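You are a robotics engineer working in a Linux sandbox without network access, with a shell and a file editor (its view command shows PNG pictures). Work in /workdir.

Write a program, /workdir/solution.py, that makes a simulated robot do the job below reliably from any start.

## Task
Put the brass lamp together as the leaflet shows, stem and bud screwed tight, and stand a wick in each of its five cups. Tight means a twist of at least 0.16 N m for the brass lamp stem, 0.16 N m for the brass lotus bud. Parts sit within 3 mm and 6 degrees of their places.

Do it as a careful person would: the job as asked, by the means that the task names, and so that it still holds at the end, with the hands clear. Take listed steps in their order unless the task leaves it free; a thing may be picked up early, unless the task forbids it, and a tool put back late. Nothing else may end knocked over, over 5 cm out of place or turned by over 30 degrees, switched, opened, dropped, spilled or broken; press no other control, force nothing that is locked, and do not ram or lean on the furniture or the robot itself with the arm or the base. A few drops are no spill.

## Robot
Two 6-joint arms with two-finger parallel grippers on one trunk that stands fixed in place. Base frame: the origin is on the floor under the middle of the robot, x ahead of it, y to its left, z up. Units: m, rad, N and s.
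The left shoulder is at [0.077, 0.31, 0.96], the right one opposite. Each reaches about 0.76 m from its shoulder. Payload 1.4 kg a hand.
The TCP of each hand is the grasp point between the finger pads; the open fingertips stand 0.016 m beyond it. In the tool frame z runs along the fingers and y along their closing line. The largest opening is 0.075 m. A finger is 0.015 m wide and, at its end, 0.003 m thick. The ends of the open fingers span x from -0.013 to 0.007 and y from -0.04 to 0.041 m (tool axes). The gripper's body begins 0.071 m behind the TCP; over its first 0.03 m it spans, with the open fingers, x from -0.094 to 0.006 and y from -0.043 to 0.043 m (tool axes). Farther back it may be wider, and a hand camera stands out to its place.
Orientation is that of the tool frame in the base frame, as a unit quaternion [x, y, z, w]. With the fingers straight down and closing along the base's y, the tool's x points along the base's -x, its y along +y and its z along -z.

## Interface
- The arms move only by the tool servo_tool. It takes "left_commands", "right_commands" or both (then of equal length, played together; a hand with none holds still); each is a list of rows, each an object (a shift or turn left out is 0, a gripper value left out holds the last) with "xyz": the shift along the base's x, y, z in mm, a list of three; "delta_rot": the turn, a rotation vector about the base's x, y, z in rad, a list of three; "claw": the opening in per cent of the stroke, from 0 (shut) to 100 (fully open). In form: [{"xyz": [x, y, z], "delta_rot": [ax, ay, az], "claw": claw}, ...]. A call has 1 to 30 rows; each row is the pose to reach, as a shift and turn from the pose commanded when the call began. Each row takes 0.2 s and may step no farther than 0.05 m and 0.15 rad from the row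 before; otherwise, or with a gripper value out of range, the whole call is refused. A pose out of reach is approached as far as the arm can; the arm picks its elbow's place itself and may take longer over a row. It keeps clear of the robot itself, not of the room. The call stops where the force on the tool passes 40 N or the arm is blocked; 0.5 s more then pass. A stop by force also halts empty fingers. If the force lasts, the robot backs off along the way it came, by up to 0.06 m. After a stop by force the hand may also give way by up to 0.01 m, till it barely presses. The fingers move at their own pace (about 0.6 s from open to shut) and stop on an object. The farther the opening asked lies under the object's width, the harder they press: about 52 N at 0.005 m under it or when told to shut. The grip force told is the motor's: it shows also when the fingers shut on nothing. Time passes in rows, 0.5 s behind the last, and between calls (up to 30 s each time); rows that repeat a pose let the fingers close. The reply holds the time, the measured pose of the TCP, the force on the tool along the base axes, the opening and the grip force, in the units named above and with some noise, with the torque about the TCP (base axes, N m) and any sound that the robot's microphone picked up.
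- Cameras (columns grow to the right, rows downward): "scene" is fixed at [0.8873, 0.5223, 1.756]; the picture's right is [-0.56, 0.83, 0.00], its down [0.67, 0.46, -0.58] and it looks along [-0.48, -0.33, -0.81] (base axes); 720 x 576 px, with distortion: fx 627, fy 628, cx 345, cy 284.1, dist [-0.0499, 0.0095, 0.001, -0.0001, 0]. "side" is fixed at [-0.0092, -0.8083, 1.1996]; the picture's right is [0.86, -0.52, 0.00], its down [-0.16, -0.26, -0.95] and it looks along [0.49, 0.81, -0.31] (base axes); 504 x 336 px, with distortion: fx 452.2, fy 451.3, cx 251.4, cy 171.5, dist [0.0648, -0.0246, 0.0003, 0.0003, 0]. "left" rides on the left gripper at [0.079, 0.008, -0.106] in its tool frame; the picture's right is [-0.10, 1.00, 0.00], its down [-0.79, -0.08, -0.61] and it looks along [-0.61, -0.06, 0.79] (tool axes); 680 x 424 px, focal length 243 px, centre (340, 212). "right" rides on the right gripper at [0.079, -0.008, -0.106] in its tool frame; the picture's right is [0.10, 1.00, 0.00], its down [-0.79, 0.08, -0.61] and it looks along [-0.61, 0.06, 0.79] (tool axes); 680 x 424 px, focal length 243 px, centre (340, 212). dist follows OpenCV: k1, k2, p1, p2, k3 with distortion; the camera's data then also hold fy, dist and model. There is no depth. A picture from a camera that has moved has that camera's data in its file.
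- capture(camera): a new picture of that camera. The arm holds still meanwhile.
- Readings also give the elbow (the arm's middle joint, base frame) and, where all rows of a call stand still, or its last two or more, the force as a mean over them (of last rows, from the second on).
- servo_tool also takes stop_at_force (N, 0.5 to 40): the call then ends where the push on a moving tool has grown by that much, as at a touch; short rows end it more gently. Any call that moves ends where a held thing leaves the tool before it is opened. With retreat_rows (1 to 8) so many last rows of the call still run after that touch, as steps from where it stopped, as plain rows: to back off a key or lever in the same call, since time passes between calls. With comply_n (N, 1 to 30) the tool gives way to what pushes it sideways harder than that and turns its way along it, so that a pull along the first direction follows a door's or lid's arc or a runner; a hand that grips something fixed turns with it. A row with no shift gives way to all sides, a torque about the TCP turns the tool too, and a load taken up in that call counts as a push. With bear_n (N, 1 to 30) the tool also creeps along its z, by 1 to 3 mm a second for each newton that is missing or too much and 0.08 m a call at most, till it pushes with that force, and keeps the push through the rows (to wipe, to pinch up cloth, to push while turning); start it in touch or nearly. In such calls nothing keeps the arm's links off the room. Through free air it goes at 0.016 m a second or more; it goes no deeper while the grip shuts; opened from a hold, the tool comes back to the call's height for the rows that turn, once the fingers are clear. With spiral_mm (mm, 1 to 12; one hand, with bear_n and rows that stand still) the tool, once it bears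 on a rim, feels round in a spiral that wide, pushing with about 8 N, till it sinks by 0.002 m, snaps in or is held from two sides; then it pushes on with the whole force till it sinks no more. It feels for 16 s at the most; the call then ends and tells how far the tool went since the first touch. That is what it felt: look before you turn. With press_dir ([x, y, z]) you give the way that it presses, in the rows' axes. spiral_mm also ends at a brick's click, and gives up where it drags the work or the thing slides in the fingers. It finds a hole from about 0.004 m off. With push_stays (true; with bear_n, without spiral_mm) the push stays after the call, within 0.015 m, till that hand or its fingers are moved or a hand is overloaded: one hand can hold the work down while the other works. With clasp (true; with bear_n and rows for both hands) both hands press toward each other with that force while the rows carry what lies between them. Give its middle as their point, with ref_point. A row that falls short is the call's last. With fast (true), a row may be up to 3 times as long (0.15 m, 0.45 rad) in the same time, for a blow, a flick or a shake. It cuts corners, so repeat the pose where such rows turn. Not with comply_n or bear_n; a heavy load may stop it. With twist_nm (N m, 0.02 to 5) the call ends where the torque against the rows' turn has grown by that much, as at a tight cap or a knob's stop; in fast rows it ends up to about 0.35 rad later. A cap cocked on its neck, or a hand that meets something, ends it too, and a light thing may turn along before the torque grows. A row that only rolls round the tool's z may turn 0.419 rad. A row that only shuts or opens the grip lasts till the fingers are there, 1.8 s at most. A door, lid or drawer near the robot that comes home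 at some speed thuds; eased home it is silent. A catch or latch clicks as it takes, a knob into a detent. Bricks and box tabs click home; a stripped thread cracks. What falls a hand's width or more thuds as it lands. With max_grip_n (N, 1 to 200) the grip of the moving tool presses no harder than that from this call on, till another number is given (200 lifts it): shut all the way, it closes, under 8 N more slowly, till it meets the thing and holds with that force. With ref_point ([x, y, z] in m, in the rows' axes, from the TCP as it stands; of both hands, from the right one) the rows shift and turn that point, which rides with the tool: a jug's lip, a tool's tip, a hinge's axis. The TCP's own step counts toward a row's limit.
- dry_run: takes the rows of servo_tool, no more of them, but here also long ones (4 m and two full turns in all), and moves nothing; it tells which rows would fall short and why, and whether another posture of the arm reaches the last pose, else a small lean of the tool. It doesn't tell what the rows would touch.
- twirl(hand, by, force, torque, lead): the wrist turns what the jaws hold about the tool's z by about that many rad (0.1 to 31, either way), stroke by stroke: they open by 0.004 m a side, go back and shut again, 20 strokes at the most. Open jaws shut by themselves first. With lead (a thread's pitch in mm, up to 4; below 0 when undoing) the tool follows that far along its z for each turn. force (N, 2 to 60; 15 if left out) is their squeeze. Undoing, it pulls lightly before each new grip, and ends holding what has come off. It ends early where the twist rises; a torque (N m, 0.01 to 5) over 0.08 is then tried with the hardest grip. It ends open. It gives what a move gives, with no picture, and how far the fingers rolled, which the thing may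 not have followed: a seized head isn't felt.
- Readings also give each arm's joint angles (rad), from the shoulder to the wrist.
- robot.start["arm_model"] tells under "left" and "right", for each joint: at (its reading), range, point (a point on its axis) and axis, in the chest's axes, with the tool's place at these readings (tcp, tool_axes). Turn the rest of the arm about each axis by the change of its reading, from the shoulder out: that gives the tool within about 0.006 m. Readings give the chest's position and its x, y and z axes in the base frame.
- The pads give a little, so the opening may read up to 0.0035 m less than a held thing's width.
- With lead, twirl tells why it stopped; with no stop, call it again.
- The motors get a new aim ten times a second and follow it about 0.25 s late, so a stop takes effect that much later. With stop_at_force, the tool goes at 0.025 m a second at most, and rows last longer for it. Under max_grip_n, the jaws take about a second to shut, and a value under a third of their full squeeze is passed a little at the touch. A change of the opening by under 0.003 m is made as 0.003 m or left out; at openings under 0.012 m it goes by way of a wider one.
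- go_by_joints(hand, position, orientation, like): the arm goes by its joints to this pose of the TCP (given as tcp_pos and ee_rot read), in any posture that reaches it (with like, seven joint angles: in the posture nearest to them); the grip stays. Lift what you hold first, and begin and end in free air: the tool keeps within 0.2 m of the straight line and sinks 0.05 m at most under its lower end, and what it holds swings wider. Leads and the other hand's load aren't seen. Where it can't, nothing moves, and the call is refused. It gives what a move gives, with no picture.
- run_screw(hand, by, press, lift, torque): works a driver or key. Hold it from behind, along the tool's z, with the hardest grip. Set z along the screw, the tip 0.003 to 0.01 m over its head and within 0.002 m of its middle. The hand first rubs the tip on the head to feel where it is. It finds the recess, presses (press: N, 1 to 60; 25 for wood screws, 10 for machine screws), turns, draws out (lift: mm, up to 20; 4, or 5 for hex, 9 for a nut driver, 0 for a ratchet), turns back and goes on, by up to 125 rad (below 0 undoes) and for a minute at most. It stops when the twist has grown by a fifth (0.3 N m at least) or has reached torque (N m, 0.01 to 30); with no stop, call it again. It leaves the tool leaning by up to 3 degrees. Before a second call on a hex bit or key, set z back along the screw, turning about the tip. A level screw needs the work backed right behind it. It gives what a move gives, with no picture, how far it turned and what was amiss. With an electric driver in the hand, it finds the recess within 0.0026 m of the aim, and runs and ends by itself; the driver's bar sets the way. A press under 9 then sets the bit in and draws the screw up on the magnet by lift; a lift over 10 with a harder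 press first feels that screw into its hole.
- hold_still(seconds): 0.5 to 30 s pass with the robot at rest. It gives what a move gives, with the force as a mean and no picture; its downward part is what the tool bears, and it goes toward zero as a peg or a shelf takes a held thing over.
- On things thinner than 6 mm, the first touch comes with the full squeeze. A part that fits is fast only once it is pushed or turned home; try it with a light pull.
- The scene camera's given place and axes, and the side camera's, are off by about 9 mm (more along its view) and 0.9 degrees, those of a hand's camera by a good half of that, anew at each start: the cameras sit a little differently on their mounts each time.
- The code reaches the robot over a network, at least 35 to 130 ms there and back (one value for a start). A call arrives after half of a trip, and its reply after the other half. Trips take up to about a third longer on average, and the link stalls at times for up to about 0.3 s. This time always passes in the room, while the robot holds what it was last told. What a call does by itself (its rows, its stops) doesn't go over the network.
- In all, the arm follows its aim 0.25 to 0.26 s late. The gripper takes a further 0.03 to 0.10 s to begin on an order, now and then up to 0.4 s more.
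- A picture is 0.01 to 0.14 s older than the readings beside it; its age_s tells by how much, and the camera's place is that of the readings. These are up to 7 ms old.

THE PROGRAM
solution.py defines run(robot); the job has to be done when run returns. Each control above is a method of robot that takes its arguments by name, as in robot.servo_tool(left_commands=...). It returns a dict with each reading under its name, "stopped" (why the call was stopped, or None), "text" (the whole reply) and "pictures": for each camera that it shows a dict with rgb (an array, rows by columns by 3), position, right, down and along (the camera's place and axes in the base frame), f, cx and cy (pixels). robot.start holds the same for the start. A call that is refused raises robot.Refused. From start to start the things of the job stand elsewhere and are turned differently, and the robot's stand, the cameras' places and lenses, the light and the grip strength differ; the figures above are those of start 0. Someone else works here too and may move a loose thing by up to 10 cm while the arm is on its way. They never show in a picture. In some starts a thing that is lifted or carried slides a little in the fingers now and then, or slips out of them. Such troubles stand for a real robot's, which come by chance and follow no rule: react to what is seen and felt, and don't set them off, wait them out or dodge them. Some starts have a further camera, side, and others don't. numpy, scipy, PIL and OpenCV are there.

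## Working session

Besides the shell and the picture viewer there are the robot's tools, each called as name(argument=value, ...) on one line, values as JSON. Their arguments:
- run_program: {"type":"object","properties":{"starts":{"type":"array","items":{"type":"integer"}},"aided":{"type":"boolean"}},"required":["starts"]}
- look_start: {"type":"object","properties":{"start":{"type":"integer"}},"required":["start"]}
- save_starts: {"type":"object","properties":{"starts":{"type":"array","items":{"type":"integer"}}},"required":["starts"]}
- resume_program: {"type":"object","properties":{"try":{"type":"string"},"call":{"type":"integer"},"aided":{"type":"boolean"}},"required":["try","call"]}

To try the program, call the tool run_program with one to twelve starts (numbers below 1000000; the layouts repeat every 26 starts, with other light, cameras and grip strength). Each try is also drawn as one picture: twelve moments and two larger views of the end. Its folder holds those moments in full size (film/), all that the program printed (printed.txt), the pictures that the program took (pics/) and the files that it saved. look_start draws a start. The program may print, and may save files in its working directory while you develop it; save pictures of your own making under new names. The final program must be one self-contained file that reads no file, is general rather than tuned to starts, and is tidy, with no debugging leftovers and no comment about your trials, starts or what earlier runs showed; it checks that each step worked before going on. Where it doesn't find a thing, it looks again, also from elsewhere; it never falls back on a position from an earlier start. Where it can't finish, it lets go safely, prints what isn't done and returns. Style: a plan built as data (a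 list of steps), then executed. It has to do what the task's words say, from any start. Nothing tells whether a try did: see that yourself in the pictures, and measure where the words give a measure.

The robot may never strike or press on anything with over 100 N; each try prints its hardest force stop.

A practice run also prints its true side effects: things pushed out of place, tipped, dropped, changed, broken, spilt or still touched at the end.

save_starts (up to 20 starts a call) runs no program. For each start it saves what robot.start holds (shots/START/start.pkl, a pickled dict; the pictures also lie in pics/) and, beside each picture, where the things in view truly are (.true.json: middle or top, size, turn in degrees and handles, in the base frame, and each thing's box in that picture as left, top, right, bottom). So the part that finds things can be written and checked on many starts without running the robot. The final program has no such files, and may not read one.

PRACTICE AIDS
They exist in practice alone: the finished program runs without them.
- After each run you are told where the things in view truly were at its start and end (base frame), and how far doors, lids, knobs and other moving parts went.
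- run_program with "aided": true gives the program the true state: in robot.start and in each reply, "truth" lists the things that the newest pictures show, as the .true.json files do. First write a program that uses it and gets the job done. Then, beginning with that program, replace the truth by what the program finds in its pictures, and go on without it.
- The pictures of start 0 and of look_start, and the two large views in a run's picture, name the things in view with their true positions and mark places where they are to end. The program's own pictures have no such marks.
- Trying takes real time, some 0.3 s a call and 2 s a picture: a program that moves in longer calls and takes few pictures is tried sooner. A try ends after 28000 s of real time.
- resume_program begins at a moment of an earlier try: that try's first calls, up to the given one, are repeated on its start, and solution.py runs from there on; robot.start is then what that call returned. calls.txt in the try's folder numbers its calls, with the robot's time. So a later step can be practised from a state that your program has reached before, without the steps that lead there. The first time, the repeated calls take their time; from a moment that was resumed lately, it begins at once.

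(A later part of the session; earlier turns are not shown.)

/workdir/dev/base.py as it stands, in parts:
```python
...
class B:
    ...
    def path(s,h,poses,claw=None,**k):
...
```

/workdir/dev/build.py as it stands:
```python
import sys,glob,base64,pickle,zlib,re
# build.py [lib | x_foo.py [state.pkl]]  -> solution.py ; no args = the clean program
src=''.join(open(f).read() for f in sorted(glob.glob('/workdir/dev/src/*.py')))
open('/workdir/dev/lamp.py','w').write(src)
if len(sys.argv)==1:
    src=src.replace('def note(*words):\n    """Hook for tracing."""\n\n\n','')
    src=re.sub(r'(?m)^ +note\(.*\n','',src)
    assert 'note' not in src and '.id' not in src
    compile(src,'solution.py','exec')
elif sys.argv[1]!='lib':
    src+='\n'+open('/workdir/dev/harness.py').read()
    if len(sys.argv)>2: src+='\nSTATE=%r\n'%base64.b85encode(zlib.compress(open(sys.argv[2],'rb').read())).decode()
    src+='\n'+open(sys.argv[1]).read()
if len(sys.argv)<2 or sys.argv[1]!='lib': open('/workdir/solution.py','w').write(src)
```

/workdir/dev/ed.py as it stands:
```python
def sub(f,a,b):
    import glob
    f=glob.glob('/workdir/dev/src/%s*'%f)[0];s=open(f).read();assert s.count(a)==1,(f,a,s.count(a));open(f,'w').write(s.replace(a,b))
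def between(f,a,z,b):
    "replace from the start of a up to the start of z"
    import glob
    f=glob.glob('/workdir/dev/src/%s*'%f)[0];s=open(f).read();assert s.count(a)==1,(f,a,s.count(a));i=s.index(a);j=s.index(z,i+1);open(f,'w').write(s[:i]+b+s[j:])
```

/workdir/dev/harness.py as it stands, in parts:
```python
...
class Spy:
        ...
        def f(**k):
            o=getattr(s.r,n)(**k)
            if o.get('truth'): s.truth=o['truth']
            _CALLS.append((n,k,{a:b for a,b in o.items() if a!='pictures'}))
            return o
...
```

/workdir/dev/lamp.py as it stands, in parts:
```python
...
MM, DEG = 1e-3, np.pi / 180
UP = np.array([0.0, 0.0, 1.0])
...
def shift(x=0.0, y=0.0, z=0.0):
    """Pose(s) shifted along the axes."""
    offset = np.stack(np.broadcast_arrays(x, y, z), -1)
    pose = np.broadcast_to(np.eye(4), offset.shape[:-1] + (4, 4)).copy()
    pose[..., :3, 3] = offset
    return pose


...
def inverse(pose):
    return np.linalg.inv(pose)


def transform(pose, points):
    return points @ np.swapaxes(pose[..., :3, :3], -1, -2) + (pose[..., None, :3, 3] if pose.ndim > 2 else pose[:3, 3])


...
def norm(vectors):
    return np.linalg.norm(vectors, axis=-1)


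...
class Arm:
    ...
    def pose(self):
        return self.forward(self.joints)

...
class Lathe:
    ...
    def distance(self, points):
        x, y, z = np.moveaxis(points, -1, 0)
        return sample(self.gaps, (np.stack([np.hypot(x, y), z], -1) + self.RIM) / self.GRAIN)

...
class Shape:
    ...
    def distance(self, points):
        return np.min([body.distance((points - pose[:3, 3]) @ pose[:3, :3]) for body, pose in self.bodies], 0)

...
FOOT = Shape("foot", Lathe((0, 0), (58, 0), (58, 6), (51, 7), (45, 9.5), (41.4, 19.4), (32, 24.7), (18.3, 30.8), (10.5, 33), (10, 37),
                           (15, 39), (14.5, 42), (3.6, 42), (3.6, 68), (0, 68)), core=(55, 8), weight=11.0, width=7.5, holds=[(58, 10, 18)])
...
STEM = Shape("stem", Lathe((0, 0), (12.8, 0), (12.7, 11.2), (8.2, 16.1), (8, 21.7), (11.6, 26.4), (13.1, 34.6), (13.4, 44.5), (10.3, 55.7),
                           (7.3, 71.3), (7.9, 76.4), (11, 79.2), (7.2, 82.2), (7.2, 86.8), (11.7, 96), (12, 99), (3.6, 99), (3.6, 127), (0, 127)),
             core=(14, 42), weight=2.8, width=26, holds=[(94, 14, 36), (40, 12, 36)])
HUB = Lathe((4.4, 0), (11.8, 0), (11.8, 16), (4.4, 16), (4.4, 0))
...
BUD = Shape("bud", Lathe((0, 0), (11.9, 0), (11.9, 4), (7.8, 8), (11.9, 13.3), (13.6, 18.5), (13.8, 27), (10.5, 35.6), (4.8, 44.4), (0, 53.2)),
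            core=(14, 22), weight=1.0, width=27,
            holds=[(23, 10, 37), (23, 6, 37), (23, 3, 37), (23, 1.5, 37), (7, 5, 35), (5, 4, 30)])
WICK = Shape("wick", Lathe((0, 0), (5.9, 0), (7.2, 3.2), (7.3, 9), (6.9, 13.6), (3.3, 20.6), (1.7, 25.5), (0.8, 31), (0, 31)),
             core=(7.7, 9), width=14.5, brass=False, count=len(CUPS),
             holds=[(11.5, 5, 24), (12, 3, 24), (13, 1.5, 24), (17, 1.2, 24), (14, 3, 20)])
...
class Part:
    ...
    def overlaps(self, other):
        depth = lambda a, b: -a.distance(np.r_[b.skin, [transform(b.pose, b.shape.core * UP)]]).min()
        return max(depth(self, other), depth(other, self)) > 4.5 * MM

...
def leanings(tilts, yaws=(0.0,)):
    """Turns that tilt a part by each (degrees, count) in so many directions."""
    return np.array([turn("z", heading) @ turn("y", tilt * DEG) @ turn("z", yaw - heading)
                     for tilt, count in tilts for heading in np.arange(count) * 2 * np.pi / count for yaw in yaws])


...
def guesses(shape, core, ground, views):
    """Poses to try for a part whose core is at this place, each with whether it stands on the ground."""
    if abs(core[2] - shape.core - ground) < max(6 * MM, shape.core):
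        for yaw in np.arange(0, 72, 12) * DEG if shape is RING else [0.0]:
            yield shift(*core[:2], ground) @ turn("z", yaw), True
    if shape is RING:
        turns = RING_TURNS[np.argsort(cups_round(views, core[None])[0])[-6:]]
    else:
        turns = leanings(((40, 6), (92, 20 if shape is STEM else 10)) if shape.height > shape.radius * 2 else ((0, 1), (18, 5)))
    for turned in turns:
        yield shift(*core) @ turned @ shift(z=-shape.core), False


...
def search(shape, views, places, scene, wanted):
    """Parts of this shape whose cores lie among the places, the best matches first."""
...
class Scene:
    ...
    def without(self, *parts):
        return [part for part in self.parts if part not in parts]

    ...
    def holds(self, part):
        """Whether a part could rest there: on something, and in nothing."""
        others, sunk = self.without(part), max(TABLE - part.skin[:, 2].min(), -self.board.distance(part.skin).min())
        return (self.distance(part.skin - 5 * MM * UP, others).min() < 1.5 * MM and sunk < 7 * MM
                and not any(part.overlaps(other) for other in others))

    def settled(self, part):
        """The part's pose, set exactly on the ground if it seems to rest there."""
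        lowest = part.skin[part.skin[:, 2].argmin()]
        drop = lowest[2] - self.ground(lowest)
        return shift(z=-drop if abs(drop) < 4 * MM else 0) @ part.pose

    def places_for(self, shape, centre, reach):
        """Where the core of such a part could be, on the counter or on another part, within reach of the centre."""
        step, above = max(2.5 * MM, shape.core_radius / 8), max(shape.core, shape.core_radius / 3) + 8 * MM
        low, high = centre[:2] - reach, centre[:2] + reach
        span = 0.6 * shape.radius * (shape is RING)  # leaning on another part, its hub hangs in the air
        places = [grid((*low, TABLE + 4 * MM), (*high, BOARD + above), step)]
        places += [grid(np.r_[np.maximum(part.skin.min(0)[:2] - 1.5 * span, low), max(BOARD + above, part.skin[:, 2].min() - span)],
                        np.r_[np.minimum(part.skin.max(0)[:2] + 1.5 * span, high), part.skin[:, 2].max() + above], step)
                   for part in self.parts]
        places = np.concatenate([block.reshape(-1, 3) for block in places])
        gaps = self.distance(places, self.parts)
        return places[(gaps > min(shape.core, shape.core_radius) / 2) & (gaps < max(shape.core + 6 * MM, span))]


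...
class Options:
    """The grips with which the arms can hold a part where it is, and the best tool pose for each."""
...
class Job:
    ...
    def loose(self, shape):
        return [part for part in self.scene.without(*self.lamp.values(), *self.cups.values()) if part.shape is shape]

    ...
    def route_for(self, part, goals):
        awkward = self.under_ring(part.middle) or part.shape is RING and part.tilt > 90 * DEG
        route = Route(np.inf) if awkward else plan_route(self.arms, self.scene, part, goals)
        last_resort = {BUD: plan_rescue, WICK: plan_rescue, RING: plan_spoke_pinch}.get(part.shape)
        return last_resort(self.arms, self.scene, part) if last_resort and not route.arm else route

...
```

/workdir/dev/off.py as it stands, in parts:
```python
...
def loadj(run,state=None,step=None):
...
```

run_program(starts=[206,200,201,202,204,208], aided=true)

```text
start 206: the program ran to its end; ended at 801 s after 268 calls; force stops 0; side effects: none; picture: runs/033_start206/film.png
truly, at the start (base frame, m): brass lamp foot middle [0.459, 0.173, 0.784], turned 67.0 degrees; brass drip dish middle [0.499, -0.001, 0.771], turned -90.0 degrees; five-cup lamp ring middle [0.46, -0.121, 0.772], turned -90.0 degrees; cotton wick middle [0.334, -0.167, 0.766], turned 81.0 degrees; cotton wick middle [0.389, 0.061, 0.779], turned 65.0 degrees; cotton wick middle [0.396, -0.269, 0.756], turned 172.0 degrees; cotton wick middle [0.535, -0.249, 0.766], turned 48.0 degrees; cotton wick middle [0.604, -0.207, 0.762], turned 93.0 degrees; brass lamp stem middle [0.529, -0.201, 0.827], turned -90.0 degrees; brass lotus bud middle [0.468, -0.233, 0.777], turned -168.0 degrees; lamp parts board middle [0.459, -0.086, 0.762], turned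 -90.0 degrees; small potted plant middle [0.673, -0.164, 0.825], turned -90.0 degrees
truly, at the end (base frame, m): brass lamp foot middle [0.459, 0.173, 0.784], turned 67.0 degrees; brass drip dish middle [0.459, 0.172, 0.799], turned -88.0 degrees; five-cup lamp ring middle [0.46, -0.121, 0.772], turned -90.0 degrees; cotton wick middle [0.334, -0.167, 0.766], turned 81.0 degrees; cotton wick middle [0.389, 0.061, 0.779], turned 65.0 degrees; cotton wick middle [0.396, -0.269, 0.756], turned 172.0 degrees; cotton wick middle [0.535, -0.249, 0.766], turned 48.0 degrees; cotton wick middle [0.613, -0.233, 0.762], turned -74.0 degrees; brass lamp stem middle [0.624, -0.189, 0.771], turned 132.0 degrees; brass lotus bud middle [0.468, -0.233, 0.777], turned -168.0 degrees; lamp leaflet middle [0.465, 0.48, 0.883], turned -88.0 degrees; sponge middle [0.4, -0.59, 0.766]; lamp parts board middle [0.459, -0.086, 0.762], turned -90.0 degrees; clay dancer figurine middle [0.641, 0.387, 0.823], turned 2.0 degrees
truly, parts that move: rose-frocked doll rider turns from -70 (shut) to 70 (open) degrees: -0 at the start, -0 to -0 on the way, -0 at the end; blue-frocked doll rider turns from -70 (shut) to 70 (open) degrees: -0 at the start, -0 to -0 on the way, -0 at the end; lights switch turns from 0 (shut) to 24 (open) degrees: 24 at the start, 24 to 24 on the way, 24 at the end; carousel switch turns from 0 (shut) to 24 (open) degrees: -0 at the start, -0 to -0 on the way, -0 at the end; speed dial turns from 0 (shut) to 120 (open) degrees: 60 at the start, 60 to 60 on the way, 60 at the end; umbrella switch turns from 0 (shut) to 24 (open) degrees: -0 at the start, -0 to -0 on the way, -0 at the end; swing switch turns from 0 (shut) to 24 (open) degrees: -0 at the start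, -0 to -0 on the way, -0 at the end; canopy tassel turns from -60 (shut) to 60 (open) degrees: 0 at the start, 0 to 0 on the way, 0 at the end
stand the stem on the foot: test drop of the stem
stand the stem on the foot: the stem wasn't found
stand the stem on the foot: the stem wasn't found
FAILED stand the stem on the foot

start 200: the program ran to its end; ended at 790 s after 261 calls; force stops 0; side effects: none; picture: runs/033_start200/film.png
truly, at the start (base frame, m): brass lamp foot middle [0.466, 0.106, 0.784], turned 100.0 degrees; brass drip dish middle [0.445, -0.06, 0.771], turned -90.0 degrees; five-cup lamp ring middle [0.405, -0.18, 0.772], turned -90.0 degrees; cotton wick middle [0.525, -0.105, 0.768], turned -80.0 degrees; cotton wick middle [0.518, -0.202, 0.779], turned 136.0 degrees; cotton wick middle [0.435, -0.283, 0.779], turned 51.0 degrees; cotton wick middle [0.264, -0.002, 0.756], turned -91.0 degrees; cotton wick middle [0.353, 0.022, 0.766], turned 141.0 degrees; brass lamp stem middle [0.475, -0.26, 0.827], turned -90.0 degrees; brass lotus bud middle [0.542, -0.244, 0.769], turned 65.0 degrees; sponge middle [0.35, -0.64, 0.766]; lamp parts board middle [0.405, -0.145, 0.762], turned -90.0 degrees; yellow sari doll middle [0.642, 0.001, 0.841], turned 90.0 degrees; carousel switch middle [0.624, -0.479, 0.802], turned to -0.0 degrees (shut 0.0, open 24.0); lights switch middle [0.625, -0.526, 0.802], turned to 24.0 degrees (shut 0.0, open 24.0); umbrella switch middle [0.624, -0.432, 0.802], turned to -0.0 degrees (shut 0.0, open 24.0)
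truly, at the end (base frame, m): brass lamp foot middle [0.466, 0.106, 0.784], turned 100.0 degrees; brass drip dish middle [0.467, 0.105, 0.799], turned -85.0 degrees; five-cup lamp ring middle [0.405, -0.18, 0.772], turned -90.0 degrees; cotton wick middle [0.525, -0.105, 0.768], turned -80.0 degrees; cotton wick middle [0.518, -0.202, 0.779], turned 136.0 degrees; cotton wick middle [0.435, -0.283, 0.779], turned 51.0 degrees; cotton wick middle [0.264, -0.002, 0.756], turned -91.0 degrees; cotton wick middle [0.353, 0.022, 0.766], turned 141.0 degrees; brass lamp stem middle [0.492, -0.274, 0.828], turned -89.0 degrees; brass lotus bud middle [0.542, -0.244, 0.769], turned 65.0 degrees; lamp leaflet middle [0.4, 0.508, 0.883], turned -96.0 degrees; sponge middle [0.35, -0.64, 0.766]; clay dancer figurine middle [0.591, 0.337, 0.823], turned 2.0 degrees
truly, parts that move: carousel switch turns from 0 (shut) to 24 (open) degrees: -0 at the start, -0 to -0 on the way, -0 at the end; lights switch turns from 0 (shut) to 24 (open) degrees: 24 at the start, 24 to 24 on the way, 24 at the end; umbrella switch turns from 0 (shut) to 24 (open) degrees: -0 at the start, -0 to -0 on the way, -0 at the end; swing switch turns from 0 (shut) to 24 (open) degrees: -0 at the start, -0 to -0 on the way, -0 at the end; blue-frocked doll rider turns from -70 (shut) to 70 (open) degrees: -0 at the start, -0 to -0 on the way, -0 at the end; rose-frocked doll rider turns from -70 (shut) to 70 (open) degrees: -0 at the start, -0 to -0 on the way, -0 at the end; speed dial turns from 0 (shut) to 120 (open) degrees: 60 at the start, 60 to 60 on the way, 60 at the end; canopy tassel turns from -60 (shut) to 60 (open) degrees: 0 at the start, 0 to 0 on the way, 0 at the end
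stand the stem on the foot: test drop of the stem
stand the stem on the foot: the stem wasn't found
stand the stem on the foot: the stem wasn't found
FAILED stand the stem on the foot

start 201: the program ran to its end; ended at 316 s after 139 calls; force stops 0; side effects: none; picture: runs/033_start201/film.png
truly, at the start (base frame, m): brass lamp foot middle [0.429, 0.234, 0.784], turned 115.0 degrees; brass drip dish middle [0.445, 0.04, 0.771], turned -90.0 degrees; five-cup lamp ring middle [0.406, -0.08, 0.772], turned -90.0 degrees; cotton wick middle [0.264, 0.064, 0.757], turned 83.0 degrees; cotton wick middle [0.493, -0.058, 0.779], turned 125.0 degrees; cotton wick middle [0.291, 0.038, 0.779], turned -55.0 degrees; cotton wick middle [0.525, -0.128, 0.769], turned 61.0 degrees; cotton wick middle [0.411, -0.178, 0.779], turned 141.0 degrees; brass lamp stem middle [0.475, -0.16, 0.827], turned -90.0 degrees; brass lotus bud middle [0.452, -0.255, 0.763], turned 95.0 degrees; sponge middle [0.35, -0.54, 0.766]; lamp parts board middle [0.405, -0.045, 0.762], turned -90.0 degrees; yellow sari doll middle [0.642, 0.101, 0.841], turned 90.0 degrees; speed dial middle [0.625, -0.493, 0.813], turned to 60.0 degrees (shut 0.0, open 120.0); lights switch middle [0.625, -0.426, 0.802], turned to 24.0 degrees (shut 0.0, open 24.0); carousel switch middle [0.624, -0.379, 0.802], turned to -0.0 degrees (shut 0.0, open 24.0)
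truly, at the end (base frame, m): brass lamp foot middle [0.429, 0.234, 0.784], turned 114.0 degrees; brass drip dish middle [0.428, 0.234, 0.799], turned -77.0 degrees; five-cup lamp ring middle [0.406, -0.08, 0.772], turned -90.0 degrees; cotton wick middle [0.264, 0.064, 0.757], turned 83.0 degrees; cotton wick middle [0.493, -0.058, 0.779], turned 125.0 degrees; cotton wick middle [0.291, 0.038, 0.779], turned -55.0 degrees; cotton wick middle [0.525, -0.133, 0.769], turned 68.0 degrees; cotton wick middle [0.411, -0.178, 0.779], turned 141.0 degrees; brass lamp stem middle [0.429, 0.234, 0.873], turned -137.0 degrees; brass lotus bud middle [0.452, -0.255, 0.763], turned 95.0 degrees; yellow sari doll middle [0.642, 0.101, 0.841], turned 90.0 degrees; lamp parts board middle [0.405, -0.045, 0.762], turned -90.0 degrees; clay dancer figurine middle [0.591, 0.437, 0.823], turned 2.0 degrees; sponge middle [0.35, -0.54, 0.766]; blue-frocked doll rider middle [0.806, 0.159, 0.868], turned to -0.0 degrees (shut -70.0, open 70.0); rose-frocked doll rider middle [0.806, 0.078, 0.868], turned to -0.0 degrees (shut -70.0, open 70.0)
truly, parts that move: speed dial turns from 0 (shut) to 120 (open) degrees: 60 at the start, 60 to 60 on the way, 60 at the end; lights switch turns from 0 (shut) to 24 (open) degrees: 24 at the start, 24 to 24 on the way, 24 at the end; carousel switch turns from 0 (shut) to 24 (open) degrees: -0 at the start, -0 to -0 on the way, -0 at the end; umbrella switch turns from 0 (shut) to 24 (open) degrees: -0 at the start, -0 to -0 on the way, -0 at the end; blue-frocked doll rider turns from -70 (shut) to 70 (open) degrees: -0 at the start, -0 to -0 on the way, -0 at the end; rose-frocked doll rider turns from -70 (shut) to 70 (open) degrees: -0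 at the start, -0 to -0 on the way, -0 at the end; swing switch turns from 0 (shut) to 24 (open) degrees: -0 at the start, -0 to -0 on the way, -0 at the end; canopy tassel turns from -60 (shut) to 60 (open) degrees: 0 at the start, 0 to 0 on the way, 0 at the end
stand the stem on the foot: test drop of the stem

start 202: the program ran to its end; ended at 356 s after 161 calls; force stops 0; side effects: none; picture: runs/033_start202/film.png
truly, at the start (base frame, m): brass lamp foot middle [0.522, 0.095, 0.784], turned -61.0 degrees; brass drip dish middle [0.491, -0.093, 0.771], turned -85.0 degrees; five-cup lamp ring middle [0.461, -0.215, 0.772], turned -85.0 degrees; cotton wick middle [0.594, -0.189, 0.763], turned -97.0 degrees; cotton wick middle [0.378, -0.066, 0.779], turned 136.0 degrees; cotton wick middle [0.531, -0.339, 0.766], turned -142.0 degrees; cotton wick middle [0.346, -0.206, 0.779], turned -55.0 degrees; cotton wick middle [0.392, -0.322, 0.779], turned 43.0 degrees; brass lamp stem middle [0.537, -0.29, 0.827], turned -85.0 degrees; brass lotus bud middle [0.55, -0.235, 0.777], turned 77.0 degrees; lamp parts board middle [0.458, -0.181, 0.762], turned -85.0 degrees; small potted plant middle [0.673, -0.264, 0.825], turned -90.0 degrees; lamp leaflet middle [0.464, 0.436, 0.883], turned -92.0 degrees
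truly, at the end (base frame, m): brass lamp foot middle [0.522, 0.095, 0.784], turned -61.0 degrees; brass drip dish middle [0.523, 0.094, 0.799], turned -67.0 degrees; five-cup lamp ring middle [0.461, -0.215, 0.772], turned -85.0 degrees; cotton wick middle [0.594, -0.189, 0.763], turned -97.0 degrees; cotton wick middle [0.378, -0.066, 0.779], turned 136.0 degrees; cotton wick middle [0.531, -0.339, 0.766], turned -142.0 degrees; cotton wick middle [0.346, -0.206, 0.779], turned -55.0 degrees; cotton wick middle [0.392, -0.322, 0.779], turned 43.0 degrees; brass lamp stem middle [0.606, -0.254, 0.773], turned -61.0 degrees; brass lotus bud middle [0.55, -0.235, 0.777], turned 77.0 degrees; small potted plant middle [0.673, -0.264, 0.825], turned -90.0 degrees; lamp parts board middle [0.458, -0.181, 0.762], turned -85.0 degrees; yellow sari doll middle [0.692, -0.049, 0.841], turned 90.0 degrees; swing switch middle [0.674, -0.435, 0.802], turned to -0.0 degrees (shut 0.0, open 24.0); umbrella switch middle [0.674, -0.482, 0.802], turned to -0.0 degrees (shut 0.0, open 24.0); carousel switch middle [0.674, -0.529, 0.802], turned to -0.0 degrees (shut 0.0, open 24.0)
truly, parts that move: blue-frocked doll rider turns from -70 (shut) to 70 (open) degrees: -0 at the start, -0 to -0 on the way, -0 at the end; rose-frocked doll rider turns from -70 (shut) to 70 (open) degrees: -0 at the start, -0 to -0 on the way, -0 at the end; umbrella switch turns from 0 (shut) to 24 (open) degrees: -0 at the start, -0 to -0 on the way, -0 at the end; swing switch turns from 0 (shut) to 24 (open) degrees: -0 at the start, -0 to -0 on the way, -0 at the end; carousel switch turns from 0 (shut) to 24 (open) degrees: -0 at the start, -0 to -0 on the way, -0 at the end; canopy tassel turns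 from -60 (shut) to 60 (open) degrees: 0 at the start, 0 to 0 on the way, 0 at the end; carousel pompon turns from -70 (shut) to 70 (open) degrees: 0 at the start, 0 to 0 on the way, 0 at the end; lights switch turns from 0 (shut) to 24 (open) degrees: 24 at the start, 24 to 24 on the way, 24 at the end
stand the stem on the foot: test drop of the stem
stand the stem on the foot: the stem is out of reach
stand the stem on the foot: the stem is out of reach
stand the stem on the foot: the stem is out of reach
stand the stem on the foot: the stem is out of reach
stand the stem on the foot: the stem is out of reach
stand the stem on the foot: the stem is out of reach
stand the stem on the foot: the stem is out of reach
FAILED stand the stem on the foot

start 204: the program ran to its end; ended at 465 s after 201 calls; force stops 0; side effects: none; picture: runs/033_start204/film.png
truly, at the start (base frame, m): brass lamp foot middle [0.543, 0.135, 0.784], turned 132.0 degrees; brass drip dish middle [0.595, -0.06, 0.771], turned -90.0 degrees; five-cup lamp ring middle [0.555, -0.18, 0.772], turned -90.0 degrees; cotton wick middle [0.446, -0.003, 0.779], turned 157.0 degrees; cotton wick middle [0.501, -0.324, 0.757], turned 179.0 degrees; cotton wick middle [0.575, 0.023, 0.766], turned -92.0 degrees; cotton wick middle [0.534, -0.262, 0.779], turned 134.0 degrees; cotton wick middle [0.446, -0.238, 0.779], turned 129.0 degrees; brass lamp stem middle [0.625, -0.26, 0.827], turned -90.0 degrees; brass lotus bud middle [0.597, -0.327, 0.763], turned 157.0 degrees; lamp leaflet middle [0.528, 0.483, 0.883], turned -90.0 degrees; sponge middle [0.5, -0.64, 0.766]
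truly, at the end (base frame, m): brass lamp foot middle [0.543, 0.135, 0.784], turned 132.0 degrees; brass drip dish middle [0.543, 0.136, 0.799], turned -71.0 degrees; five-cup lamp ring middle [0.555, -0.18, 0.772], turned -90.0 degrees; cotton wick middle [0.446, -0.003, 0.779], turned 157.0 degrees; cotton wick middle [0.501, -0.324, 0.757], turned 179.0 degrees; cotton wick middle [0.575, 0.023, 0.766], turned -92.0 degrees; cotton wick middle [0.534, -0.262, 0.779], turned 134.0 degrees; cotton wick middle [0.446, -0.238, 0.779], turned 129.0 degrees; brass lamp stem middle [0.543, 0.135, 0.873], turned 171.0 degrees; brass lotus bud middle [0.597, -0.327, 0.763], turned 157.0 degrees; lamp parts board middle [0.555, -0.145, 0.762], turned -90.0 degrees; yellow sari doll middle [0.792, 0.001, 0.841], turned 90.0 degrees; clay dancer figurine middle [0.741, 0.337, 0.823], turned 2.0 degrees; lamp leaflet middle [0.528, 0.483, 0.883], turned -90.0 degrees
truly, parts that move: umbrella switch turns from 0 (shut) to 24 (open) degrees: -0 at the start, -0 to -0 on the way, -0 at the end; carousel switch turns from 0 (shut) to 24 (open) degrees: -0 at the start, -0 to -0 on the way, -0 at the end; swing switch turns from 0 (shut) to 24 (open) degrees: -0 at the start, -0 to -0 on the way, -0 at the end; rose-frocked doll rider turns from -70 (shut) to 70 (open) degrees: -0 at the start, -0 to -0 on the way, -0 at the end; blue-frocked doll rider turns from -70 (shut) to 70 (open) degrees: -0 at the start, -0 to -0 on the way, -0 at the end; lights switch turns from 0 (shut) to 24 (open) degrees: 24 at the start, 24 to 24 on the way, 24 at the end
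put the dish on the foot: the dish is no longer there
stand the stem on the foot: test drop of the stem
stand the stem on the foot: the arm was stopped: stopped in row 8 (left hand): the held thing left the tool; the commanded pose is now the measured one

start 208: the program ran to its end; ended at 805 s after 271 calls; force stops 0; side effects: none; picture: runs/033_start208/film.png
truly, at the start (base frame, m): brass lamp foot middle [0.552, 0.174, 0.784], turned -66.0 degrees; brass drip dish middle [0.595, -0.01, 0.771], turned -90.0 degrees; five-cup lamp ring middle [0.555, -0.13, 0.772], turned -90.0 degrees; cotton wick middle [0.501, 0.054, 0.779], turned 169.0 degrees; cotton wick middle [0.456, 0.032, 0.779], turned 176.0 degrees; cotton wick middle [0.428, -0.196, 0.766], turned -43.0 degrees; cotton wick middle [0.455, -0.261, 0.766], turned -61.0 degrees; cotton wick middle [0.551, -0.237, 0.779], turned -89.0 degrees; brass lamp stem middle [0.625, -0.21, 0.827], turned -90.0 degrees; brass lotus bud middle [0.47, -0.123, 0.777], turned -165.0 degrees; sponge middle [0.5, -0.59, 0.766]; lamp parts board middle [0.555, -0.095, 0.762], turned -90.0 degrees
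truly, at the end (base frame, m): brass lamp foot middle [0.552, 0.174, 0.784], turned -66.0 degrees; brass drip dish middle [0.553, 0.174, 0.799], turned -66.0 degrees; five-cup lamp ring middle [0.555, -0.13, 0.772], turned -90.0 degrees; cotton wick middle [0.501, 0.054, 0.779], turned 169.0 degrees; cotton wick middle [0.456, 0.032, 0.779], turned 176.0 degrees; cotton wick middle [0.428, -0.196, 0.766], turned -43.0 degrees; cotton wick middle [0.455, -0.261, 0.766], turned -61.0 degrees; cotton wick middle [0.551, -0.237, 0.779], turned -89.0 degrees; brass lamp stem middle [0.64, -0.194, 0.828], turned -90.0 degrees; brass lotus bud middle [0.47, -0.123, 0.777], turned -165.0 degrees; lamp leaflet middle [0.549, 0.515, 0.883], turned -85.0 degrees; clay dancer figurine middle [0.741, 0.387, 0.823], turned 2.0 degrees
truly, parts that move: carousel switch turns from 0 (shut) to 24 (open) degrees: -0 at the start, -0 to -0 on the way, -0 at the end; lights switch turns from 0 (shut) to 24 (open) degrees: 24 at the start, 24 to 24 on the way, 24 at the end; umbrella switch turns from 0 (shut) to 24 (open) degrees: -0 at the start, -0 to -0 on the way, -0 at the end; swing switch turns from 0 (shut) to 24 (open) degrees: -0 at the start, -0 to -0 on the way, -0 at the end; rose-frocked doll rider turns from -70 (shut) to 70 (open) degrees: -0 at the start, -0 to -0 on the way, -0 at the end; blue-frocked doll rider turns from -70 (shut) to 70 (open) degrees: -0 at the start, -0 to -0 on the way, -0 at the end; speed dial turns from 0 (shut) to 120 (open) degrees: 60 at the start, 60 to 60 on the way, 60 at the end; canopy tassel turns from -60 (shut) to 60 (open) degrees: 0 at the start, 0 to 0 on the way, 0 at the end
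put the dish on the foot: the dish has been moved
stand the stem on the foot: test drop of the stem
stand the stem on the foot: the stem wasn't found
stand the stem on the foot: the stem wasn't found
FAILED stand the stem on the foot
```

```bash
cd /workdir/runs; for s in 200 208 206 202; do echo "== $s"; sed -n '/INJECT/,$p' 033_start$s/out.txt | grep -v -E '\] (move|approach|thread|held|lamp|stud|ring) ' | cut -c1-170 | head -24; done; for s in 201 204; do echo "== $s"; sed -n '/INJECT/,$p' 033_start$s/out.txt | grep -E 'route|gripped|down|TROUBLE|seek' | cut -c1-170; done
```

```text
== 200
[80] INJECT stem [ 0.4722 -0.2604  0.8008] tilt 18
[82] TROUBLE stand the stem on the foot test drop of the stem
[90] spot stem [ 0.443  -0.2106  0.774 ] 0.33 0.36 41 0.52
[90] spot stem [ 0.473  -0.2606  0.7715] 0.29 0.46 0 0.55
[90] spot stem [ 0.393  -0.2256  0.774 ] 0.27 0.41 34 0.54
[90] spot stem [ 0.423  -0.2069  0.824 ] 0.21 0.28 89 0.29
[90] spot stem [ 0.3905 -0.2331  0.784 ] 0.19 0.31 38 0.61
[90] spot stem [ 0.4705 -0.2606  0.784 ] 0.18 0.54 1 0.62
[90] spot stem [ 0.438  -0.2181  0.784 ] 0.17 0.28 41 0.21
[90] spot stem [ 0.4305 -0.2306  0.8015] 0.17 0.21 1 0.20
[90] spot stem [ 0.483  -0.2681  0.804 ] 0.16 0.53 1 0.74
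[90] seek stem [ 0.473  -0.2806  0.7715] []
[94] spot stem [ 0.4438 -0.2101  0.774 ] 0.36 0.30 1 0.30
[94] spot stem [ 0.4738 -0.2601  0.7715] 0.32 0.44 0 0.57
[94] spot stem [ 0.4838 -0.2676  0.8065] 0.23 0.46 0 0.69
[94] spot stem [ 0.4388 -0.2176  0.784 ] 0.21 0.32 90 0.52
[94] spot stem [ 0.4688 -0.2651  0.7815] 0.20 0.37 1 0.60
[94] spot stem [ 0.4363 -0.2276  0.794 ] 0.15 0.30 90 0.51
[94] spot stem [ 0.4838 -0.2651  0.794 ] 0.14 0.46 0 0.67
[94] spot stem [ 0.5113 -0.2376  0.814 ] 0.14 0.45 89 0.37
[94] spot stem [ 0.5263 -0.2751  0.8065] 0.13 0.40 92 0.41
[94] seek stem [ 0.5288 -0.2851  0.7575] []
[98] spot stem [ 0.3913 -0.2265  0.774 ] 0.43 0.28 1 0.46
[98] spot stem [ 0.4438 -0.209   0.774 ] 0.40 0.42 41 0.59
== 208
[91] INJECT stem [ 0.6344 -0.2124  0.8023] tilt 17
[93] TROUBLE stand the stem on the foot test drop of the stem
[101] spot stem [ 0.6276 -0.2125  0.7715] 0.31 0.44 45 0.52
[101] spot stem [ 0.6001 -0.1625  0.774 ] 0.27 0.35 36 0.40
[101] spot stem [ 0.6226 -0.2175  0.7815] 0.24 0.42 1 0.59
[101] spot stem [ 0.6001 -0.1075  0.774 ] 0.23 0.27 1 0.16
[101] spot stem [ 0.5776 -0.1675  0.8115] 0.19 0.22 1 0.24
[101] spot stem [ 0.5926 -0.1625  0.784 ] 0.16 0.35 90 0.46
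[101] spot stem [ 0.5476 -0.18    0.774 ] 0.16 0.34 42 0.34
[101] spot stem [ 0.5851 -0.1175  0.799 ] 0.15 0.25 0 0.20
[101] spot stem [ 0.6151 -0.2125  0.7915] 0.15 0.33 0 0.38
[101] seek stem [ 0.6276 -0.1975  0.7715] []
[105] spot stem [ 0.6278 -0.2116  0.7715] 0.37 0.45 1 0.63
[105] spot stem [ 0.5978 -0.1616  0.774 ] 0.32 0.32 1 0.19
[105] spot stem [ 0.6203 -0.2166  0.7815] 0.31 0.43 34 0.47
[105] spot stem [ 0.5953 -0.1716  0.7815] 0.22 0.35 41 0.33
[105] spot stem [ 0.6153 -0.2216  0.7915] 0.17 0.29 0 0.41
[105] spot stem [ 0.6378 -0.2016  0.799 ] 0.16 0.51 1 0.64
[105] spot stem [ 0.5903 -0.1816  0.789 ] 0.15 0.28 91 0.43
[105] spot stem [ 0.6353 -0.2041  0.8115] 0.14 0.46 1 0.65
[105] spot stem [ 0.5903 -0.1616  0.7865] 0.13 0.35 90 0.47
[105] seek stem [ 0.6828 -0.2391  0.7575] []
[109] spot stem [ 0.6278 -0.213   0.774 ] 0.39 0.46 1 0.62
[109] spot stem [ 0.5978 -0.163   0.774 ] 0.35 0.32 1 0.21
== 206
[83] INJECT stem [ 0.5388 -0.197   0.8047] tilt 17
[85] TROUBLE stand the stem on the foot test drop of the stem
[93] spot stem [ 0.5013 -0.1508  0.774 ] 0.29 0.30 43 0.47
[93] spot stem [ 0.4513 -0.1708  0.7765] 0.28 0.30 108 0.40
[93] spot stem [ 0.5863 -0.2283  0.7715] 0.27 0.52 41 0.38
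[93] spot stem [ 0.5013 -0.1583  0.784 ] 0.22 0.22 94 0.21
[93] spot stem [ 0.5813 -0.2333  0.7815] 0.20 0.44 96 0.23
[93] spot stem [ 0.4603 -0.2172  0.8365] 0.20 0.25 1 0.54
[93] spot stem [ 0.4538 -0.1783  0.789 ] 0.18 0.31 91 0.54
[93] spot stem [ 0.5013 -0.1683  0.794 ] 0.18 0.26 41 0.22
[93] spot stem [ 0.4538 -0.1883  0.7965] 0.17 0.23 91 0.28
[93] seek stem [ 0.5438 -0.1858  0.7715] []
[97] spot stem [ 0.5037 -0.1499  0.774 ] 0.37 0.43 42 0.52
[97] spot stem [ 0.5862 -0.2274  0.7715] 0.35 0.51 41 0.31
[97] spot stem [ 0.5012 -0.1599  0.784 ] 0.31 0.27 40 0.49
[97] spot stem [ 0.5812 -0.2324  0.7815] 0.29 0.46 40 0.30
[97] spot stem [ 0.5012 -0.1674  0.794 ] 0.23 0.24 91 0.24
[97] spot stem [ 0.6087 -0.2049  0.7765] 0.18 0.82 94 0.77
[97] spot stem [ 0.6162 -0.1974  0.769 ] 0.16 0.81 94 0.76
[97] spot stem [ 0.4987 -0.1249  0.799 ] 0.16 0.24 95 0.33
[97] spot stem [ 0.4962 -0.1349  0.809 ] 0.14 0.19 1 0.23
[97] seek stem [ 0.5912 -0.2249  0.7635] []
[101] spot stem [ 0.4512 -0.166   0.774 ] 0.41 0.34 91 0.38
[101] spot stem [ 0.5037 -0.151   0.774 ] 0.40 0.41 39 0.57
== 202
[82] INJECT stem [ 0.5464 -0.2855  0.7991] tilt 18
[84] TROUBLE stand the stem on the foot test drop of the stem
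[92] spot stem [ 0.5617 -0.2729  0.779 ] 0.31 0.48 41 0.62
[92] spot stem [ 0.5117 -0.2379  0.774 ] 0.30 0.39 40 0.47
[92] spot stem [ 0.4617 -0.2604  0.774 ] 0.29 0.38 33 0.49
[92] spot stem [ 0.5067 -0.1829  0.774 ] 0.26 0.25 1 0.25
[92] spot stem [ 0.5567 -0.2779  0.789 ] 0.21 0.42 39 0.40
[92] spot stem [ 0.5117 -0.2454  0.784 ] 0.19 0.41 41 0.49
[92] spot stem [ 0.4592 -0.2604  0.7865] 0.18 0.37 30 0.40
[92] spot stem [ 0.5092 -0.2579  0.799 ] 0.17 0.29 94 0.43
[92] spot stem [ 0.5017 -0.2404  0.794 ] 0.17 0.41 99 0.58
[92] seek stem [ 0.5517 -0.2754  0.7715] []
[96] spot stem [ 0.5121 -0.2374  0.774 ] 0.36 0.41 39 0.50
[96] spot stem [ 0.5621 -0.2749  0.779 ] 0.36 0.46 43 0.58
[96] spot stem [ 0.5096 -0.2449  0.784 ] 0.28 0.33 85 0.54
[96] spot stem [ 0.5571 -0.2749  0.7915] 0.23 0.34 0 0.44
[96] spot stem [ 0.5696 -0.2674  0.7715] 0.21 0.48 90 0.70
[96] spot stem [ 0.5096 -0.2549  0.794 ] 0.20 0.31 93 0.54
[96] spot stem [ 0.5946 -0.2599  0.779 ] 0.19 0.97 98 0.92
[96] seek stem [ 0.6046 -0.3074  0.7635] [(array([ 0.614 , -0.2508,  0.7728]), np.float64(0.97))]
[100] refind stem [-1.   1.6 -0.2 -3.   1.8 -2.6] tilt 98 match 0.90 colour 0.77 [33, 34]
[100] TROUBLE stand the stem on the foot the stem is out of reach
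[109] refind stem [ 2.9 -2.1  1.3 -0.8 -0.7  5.1] tilt 98 match 0.90 colour 0.78 [35, 36]
[109] TROUBLE stand the stem on the foot the stem is out of reach
== 201
[81] TROUBLE stand the stem on the foot test drop of the stem
[91] seek stem [ 0.4787 -0.1397  0.7715] [(array([ 0.5244, -0.0959,  0.7753]), np.float64(0.97))]
[95] route stem right 25.9 [ 0.542  0.455  0.707 -0.004 -0.004  0.04 ] 36 relay
[101] gripped stem 25.9 [ 0.3 -0.5  1.5 -0.5 -4.  -3.9]
[108] down [ 0.7  1.1  0.   5.8 -3.9 -0.5] rise 0.0
[118] route stem left 2.8 [ 0.663  0.557 -0.5   -0.004 -0.004  0.039] 36 
[122] gripped stem 26.2 [ 0.3 -0.6 -0.2  0.4 -0.   0.8]
== 204
[100] TROUBLE stand the stem on the foot test drop of the stem
[108] seek stem [ 0.6254 -0.2466  0.7715] []
[112] seek stem [ 0.6768 -0.2891  0.7575] [(array([ 0.6927, -0.2308,  0.7721]), np.float64(0.97))]
[117] route stem right 20.1 [ 0.664  0.242  0.707 -0.005 -0.002  0.04 ] 36 relay
[123] gripped stem 25.9 [ 0.1  0.5  2.3 -1.4 -5.5  1.4]
[129] down [ 1.   1.1 -0.4  6.2 -3.3  4.1] rise 0.0
[140] route stem left 3.2 [ 0.814  0.296 -0.5   -0.005 -0.002  0.039] 36 
[144] gripped stem 26.2 [ 0.4 -0.4 -0.   2.3  0.3  0.2]
[147] TROUBLE stand the stem on the foot the arm was stopped: stopped in row 8 (left hand): the held thing left the tool; the commanded pose is now the measured one
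[155] seek stem [0.485  0.0551 0.7575] []
[161] seek stem [ 0.6254 -0.2466  0.7715] []
[167] seek stem [0.5502 0.102  0.7575] [(array([0.5144, 0.0451, 0.7692]), np.float64(0.93))]
[172] route stem left 5.8 [-0.433  0.75  -0.5    0.003 -0.005  0.039] 36 
[176] gripped stem 25.9 [-0.3 -0.5  0.6  2.4 -0.2  1.7]
```

```bash
cd /workdir/dev; export OMP_NUM_THREADS=1 OPENBLAS_NUM_THREADS=1; python - <<'E'
from ed import *
sub('50','''        turns = leanings(((40, 6), (92, 20 if shape is STEM else 10)) if shape.height > shape.radius * 2 else ((0, 1), (18, 5)))
''','''        turns = leanings({STEM: ((18, 8), (40, 6), (92, 20)), BUD: ((40, 6), (92, 10)), WICK: ((40, 6), (92, 10))}.get(shape, ((0, 1), (18, 5))))
''')
sub('50','''        """Whether a part could rest there: on something, and in nothing."""''','''        """Whether a part could rest there: on something, and in nothing that it couldn't have pushed aside."""''')
sub('50','and not any(part.overlaps(other) for other in others))','and not any(part.overlaps(other) for other in others if other.shape.weight >= part.shape.weight / 2))')
E
python build.py lib; cat > /tmp/st.py <<'E'
import sys; sys.path.insert(0,'/workdir/dev')
from off import *
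import lamp,re
for run in sys.argv[1:]:
    L,job,V=loadj(run,step=3);sc=job.scene
    n=next(int(m[1]) for l in open(f'/workdir/runs/{run}/out.txt') if (m:=re.match(r'\[(\d+)\] INJECT stem',l)))
    V=[v for v in V if v.call>n];t=[t for v in V for t in v.truth or [] if 'stem' in t['name']][-1];c=np.array(t['centre'])
    for p in job.loose(STEM): sc.parts.remove(p)
    for k in (2,4,6):
        t0=time.time();f=search(STEM,V[max(k-8,0):k],sc.places_for(STEM,c+(-.03,.0,0),.1),sc,1)
        print(run,k,t['tilt'],[('%.0fmm t%.0f m%.2f'%(norm(p.middle-c)*1e3,p.tilt/DEG,p.match)) for p in f],'%.0fs'%(time.time()-t0),flush=True)
        if f: break
    if not f: continue
    r=f[0];sc.parts.append(r);r.pose=sc.settled(r);print('  mat',transform(inverse(sc.mat),transform(r.pose,np.outer((0,.04,.127),UP)))[:,:2].ravel(),[(p.shape.name,round(p.distance(r.skin).min(),3)) for p in sc.without(r) if p.distance(r.skin).min()<.04])
    goal=[job.lamp[FOOT].pose@shift(z=.056)]
    for r.tries in (1,4):
      for others in (sc.without(r),[]):
        O=Options(job.arms,sc,r,others);print('  tries',r.tries,len(others),[sorted({(round(float(g[2,3]),2),int(round(np.arctan2(-g[0,2],-g[2,2])/DEG))) for g in O.grips.pose[np.isfinite(c)]})[:5] for t,c in O.choices.values()])
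      R=job.route_for(r,goal);print('  route',R.cost)
E
(timeout 100 python /tmp/st.py 033_start200 033_start208 > /tmp/a.txt 2>&1 & timeout 100 python /tmp/st.py 033_start206 033_start202 > /tmp/b.txt 2>&1; wait); cat /tmp/a.txt /tmp/b.txt
```

```text
033_start200 2 21 [] 5s
033_start200 4 21 ['3mm t21 m0.95'] 6s
  mat [-0.061 -0.116 -0.05  -0.125 -0.026 -0.144] [('ring', np.float32(0.034)), ('bud', np.float32(0.039)), ('wick', np.float32(0.026))]
  tries 1 9 [[(0.04, -75), (0.09, -90), (0.1, -90)], [(0.04, -75), (0.04, -60), (0.04, 15), (0.04, 30), (0.04, 45)]]
  tries 1 0 [[(0.04, -75), (0.09, -90), (0.1, -90)], [(0.04, -75), (0.04, -60), (0.04, 15), (0.04, 30), (0.04, 45)]]
  route 0.9784488854628172
  tries 4 9 [[(0.04, -75), (0.09, -90), (0.1, -90)], [(0.04, -75), (0.04, -60), (0.04, 15), (0.04, 30), (0.04, 45)]]
  tries 4 0 [[(0.04, -75), (0.09, -90), (0.1, -90)], [(0.04, -75), (0.04, -60), (0.04, 15), (0.04, 30), (0.04, 45)]]
  route 0.9784488854628172
033_start208 2 21 [] 4s
033_start208 4 21 [] 7s
033_start208 6 21 [] 11s
033_start206 2 94 ['1mm t94 m0.87'] 4s
  mat [-0.007 -0.147  0.021 -0.119  0.083 -0.058] [('wick', np.float32(-0.005)), ('wick', np.float32(0.036))]
  tries 1 9 [[], []]
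  tries 1 0 [[], []]
  route inf
  tries 4 9 [[], []]
  tries 4 0 [[], []]
  route inf
033_start202 2 98 ['11mm t97 m0.96'] 5s
  mat [-0.035 -0.098  0.002 -0.082  0.081 -0.048] [('ring', np.float32(0.036)), ('bud', np.float32(0.002))]
  tries 1 9 [[], []]
  tries 1 0 [[], [(0.04, -135)]]
  route inf
  tries 4 9 [[], []]
  tries 4 0 [[], [(0.03, -135), (0.04, -135)]]
  route inf
```

```bash
cd /workdir/dev; export OMP_NUM_THREADS=1 OPENBLAS_NUM_THREADS=1; python - <<'E'
from ed import *
sub('40','holds=[(94, 14, 36), (40, 12, 36)])','holds=[(94, 14, 36), (40, 12, 36), (6, 5, 34)])')
E
python build.py lib; sed 's/^for run in/lamp.note=print\nfor run in/; s/(2,4,6)/(4,6,8)/' /tmp/st.py > /tmp/st2.py; (timeout 100 python /tmp/st2.py 033_start208 > /tmp/a.txt 2>&1 & timeout 100 python /tmp/st.py 033_start206 033_start202 > /tmp/b.txt 2>&1; wait); cat /tmp/a.txt /tmp/b.txt
```

```text
spot stem [ 0.627 -0.211  0.771] 0.37 0.45 1 0.62
spot stem [ 0.597 -0.161  0.774] 0.32 0.30 1 0.20
spot stem [ 0.622 -0.216  0.781] 0.31 0.41 1 0.51
spot stem [ 0.6   -0.106  0.774] 0.25 0.29 1 0.14
spot stem [ 0.515 -0.146  0.781] 0.22 0.33 92 0.54
spot stem [ 0.595 -0.171  0.781] 0.22 0.35 41 0.33
spot stem [ 0.517 -0.136  0.774] 0.20 0.19 1 0.22
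spot stem [ 0.595 -0.116  0.781] 0.20 0.30 43 0.19
spot stem [ 0.547 -0.094  0.776] 0.19 0.24 38 0.43
033_start208 4 21 [] 7s
spot stem [ 0.627 -0.214  0.774] 0.39 0.50 19 0.75
spot stem [ 0.6   -0.161  0.774] 0.35 0.29 0 0.20
spot stem [ 0.6   -0.109  0.774] 0.30 0.26 1 0.18
spot stem [ 0.547 -0.179  0.774] 0.30 0.41 17 0.57
spot stem [ 0.62  -0.216  0.784] 0.29 0.45 19 0.59
spot stem [ 0.517 -0.136  0.774] 0.27 0.28 93 0.38
spot stem [ 0.515 -0.146  0.781] 0.26 0.29 92 0.52
spot stem [ 0.592 -0.169  0.781] 0.24 0.25 1 0.22
spot stem [ 0.592 -0.116  0.781] 0.22 0.24 0 0.20
033_start208 6 21 [] 10s
spot stem [ 0.627 -0.214  0.774] 0.36 0.52 18 0.75
spot stem [ 0.6   -0.161  0.774] 0.35 0.29 1 0.22
spot stem [ 0.6   -0.109  0.774] 0.30 0.27 1 0.16
spot stem [ 0.547 -0.179  0.774] 0.30 0.41 17 0.57
spot stem [ 0.517 -0.136  0.774] 0.27 0.28 93 0.38
spot stem [ 0.515 -0.146  0.781] 0.26 0.29 92 0.52
spot stem [ 0.62  -0.214  0.784] 0.24 0.39 17 0.58
spot stem [ 0.592 -0.116  0.781] 0.22 0.25 0 0.16
spot stem [ 0.592 -0.169  0.781] 0.21 0.30 40 0.33
033_start208 8 21 [] 12s
033_start206 2 94 ['1mm t94 m0.87'] 4s
  mat [-0.007 -0.147  0.021 -0.119  0.083 -0.058] [('wick', np.float32(-0.005)), ('wick', np.float32(0.036))]
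  tries 1 9 [[], [(0.0, -135), (0.0, -120)]]
  tries 1 0 [[], [(0.0, -135), (0.0, -120)]]
  route 19.56304988886668
  tries 4 9 [[], [(0.0, -135), (0.0, -120)]]
  tries 4 0 [[], [(0.0, -135), (0.0, -120)]]
  route 19.56304988886668
033_start202 2 98 ['11mm t97 m0.96'] 4s
  mat [-0.035 -0.098  0.002 -0.082  0.081 -0.048] [('ring', np.float32(0.036)), ('bud', np.float32(0.002))]
  tries 1 9 [[], [(0.0, -135), (0.0, -120)]]
  tries 1 0 [[], [(0.0, -135), (0.0, -120), (0.04, -135)]]
  route 18.186867169937766
  tries 4 9 [[], [(0.0, -135), (0.0, -120), (-0.0, -105)]]
  tries 4 0 [[], [(0.0, -135), (0.0, -120), (-0.0, -105), (0.03, -135), (0.04, -135)]]
  route 18.186867169937766
```

```bash
cd /workdir/dev; export OMP_NUM_THREADS=1 OPENBLAS_NUM_THREADS=1; python - <<'E'
from ed import *
sub('50','if other.shape.weight >= part.shape.weight / 2))','if other.brass or not part.brass))')
sub('50',"on something, and in nothing that it couldn't have pushed aside.","on something, and in nothing but a wick, which it may have pushed aside.")
sub('50','''    for turned in turns:
        yield shift(*core) @ turned @ shift(z=-shape.core), False
''','''    for height in (shape.core, 6 * MM) if shape is STEM else (shape.core,):  # the stem's base looks as round as its core
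        for turned in turns:
            yield shift(*core) @ turned @ shift(z=-height), False
''')
sub('50','''        return places[(gaps > min(shape.core, shape.core_radius) / 2) & (gaps < max(shape.core + 6 * MM, span))]''',
'''        least = min(shape.core, shape.core_radius) * (0.75 if shape is STEM else 0.5)
        return places[(gaps > least) & (gaps < max(shape.core + 6 * MM, span))]''')
E
python build.py lib; (timeout 100 python /tmp/st.py 033_start208 033_start200 033_start201 > /tmp/a.txt 2>&1 & timeout 100 python /tmp/st.py 033_start206 033_start202 033_start204 > /tmp/b.txt 2>&1; wait); cat /tmp/a.txt /tmp/b.txt | grep -v tries
```

```text
033_start208 2 21 ['6mm t21 m0.97'] 1s
  mat [-0.063 -0.118 -0.053 -0.107 -0.031 -0.085] [('ring', np.float32(0.034))]
  route 1.0196257968704472
  route 1.0196257968704472
033_start200 2 21 ['3mm t21 m0.93'] 2s
  mat [-0.061 -0.117 -0.05  -0.126 -0.026 -0.145] [('ring', np.float32(0.035)), ('bud', np.float32(0.039)), ('wick', np.float32(0.026))]
  route 0.9753915547281871
  route 0.9753915547281871
033_start201 2 0 [] 3s
033_start201 4 0 [] 3s
033_start201 6 0 [] 8s
033_start206 2 94 ['2mm t93 m0.85'] 3s
  mat [-0.007 -0.147  0.022 -0.119  0.083 -0.058] [('wick', np.float32(-0.004)), ('wick', np.float32(0.036))]
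  route 31.632636359564135
  route 31.632636359564135
033_start202 2 98 ['10mm t97 m0.92'] 1s
  mat [-0.035 -0.099  0.001 -0.083  0.081 -0.05 ] [('ring', np.float32(0.036)), ('bud', np.float32(0.003))]
  route 18.06649521253553
  route 18.06649521253553
033_start204 2 0 [] 5s
033_start204 4 0 [] 8s
033_start204 6 0 [] 9s
```

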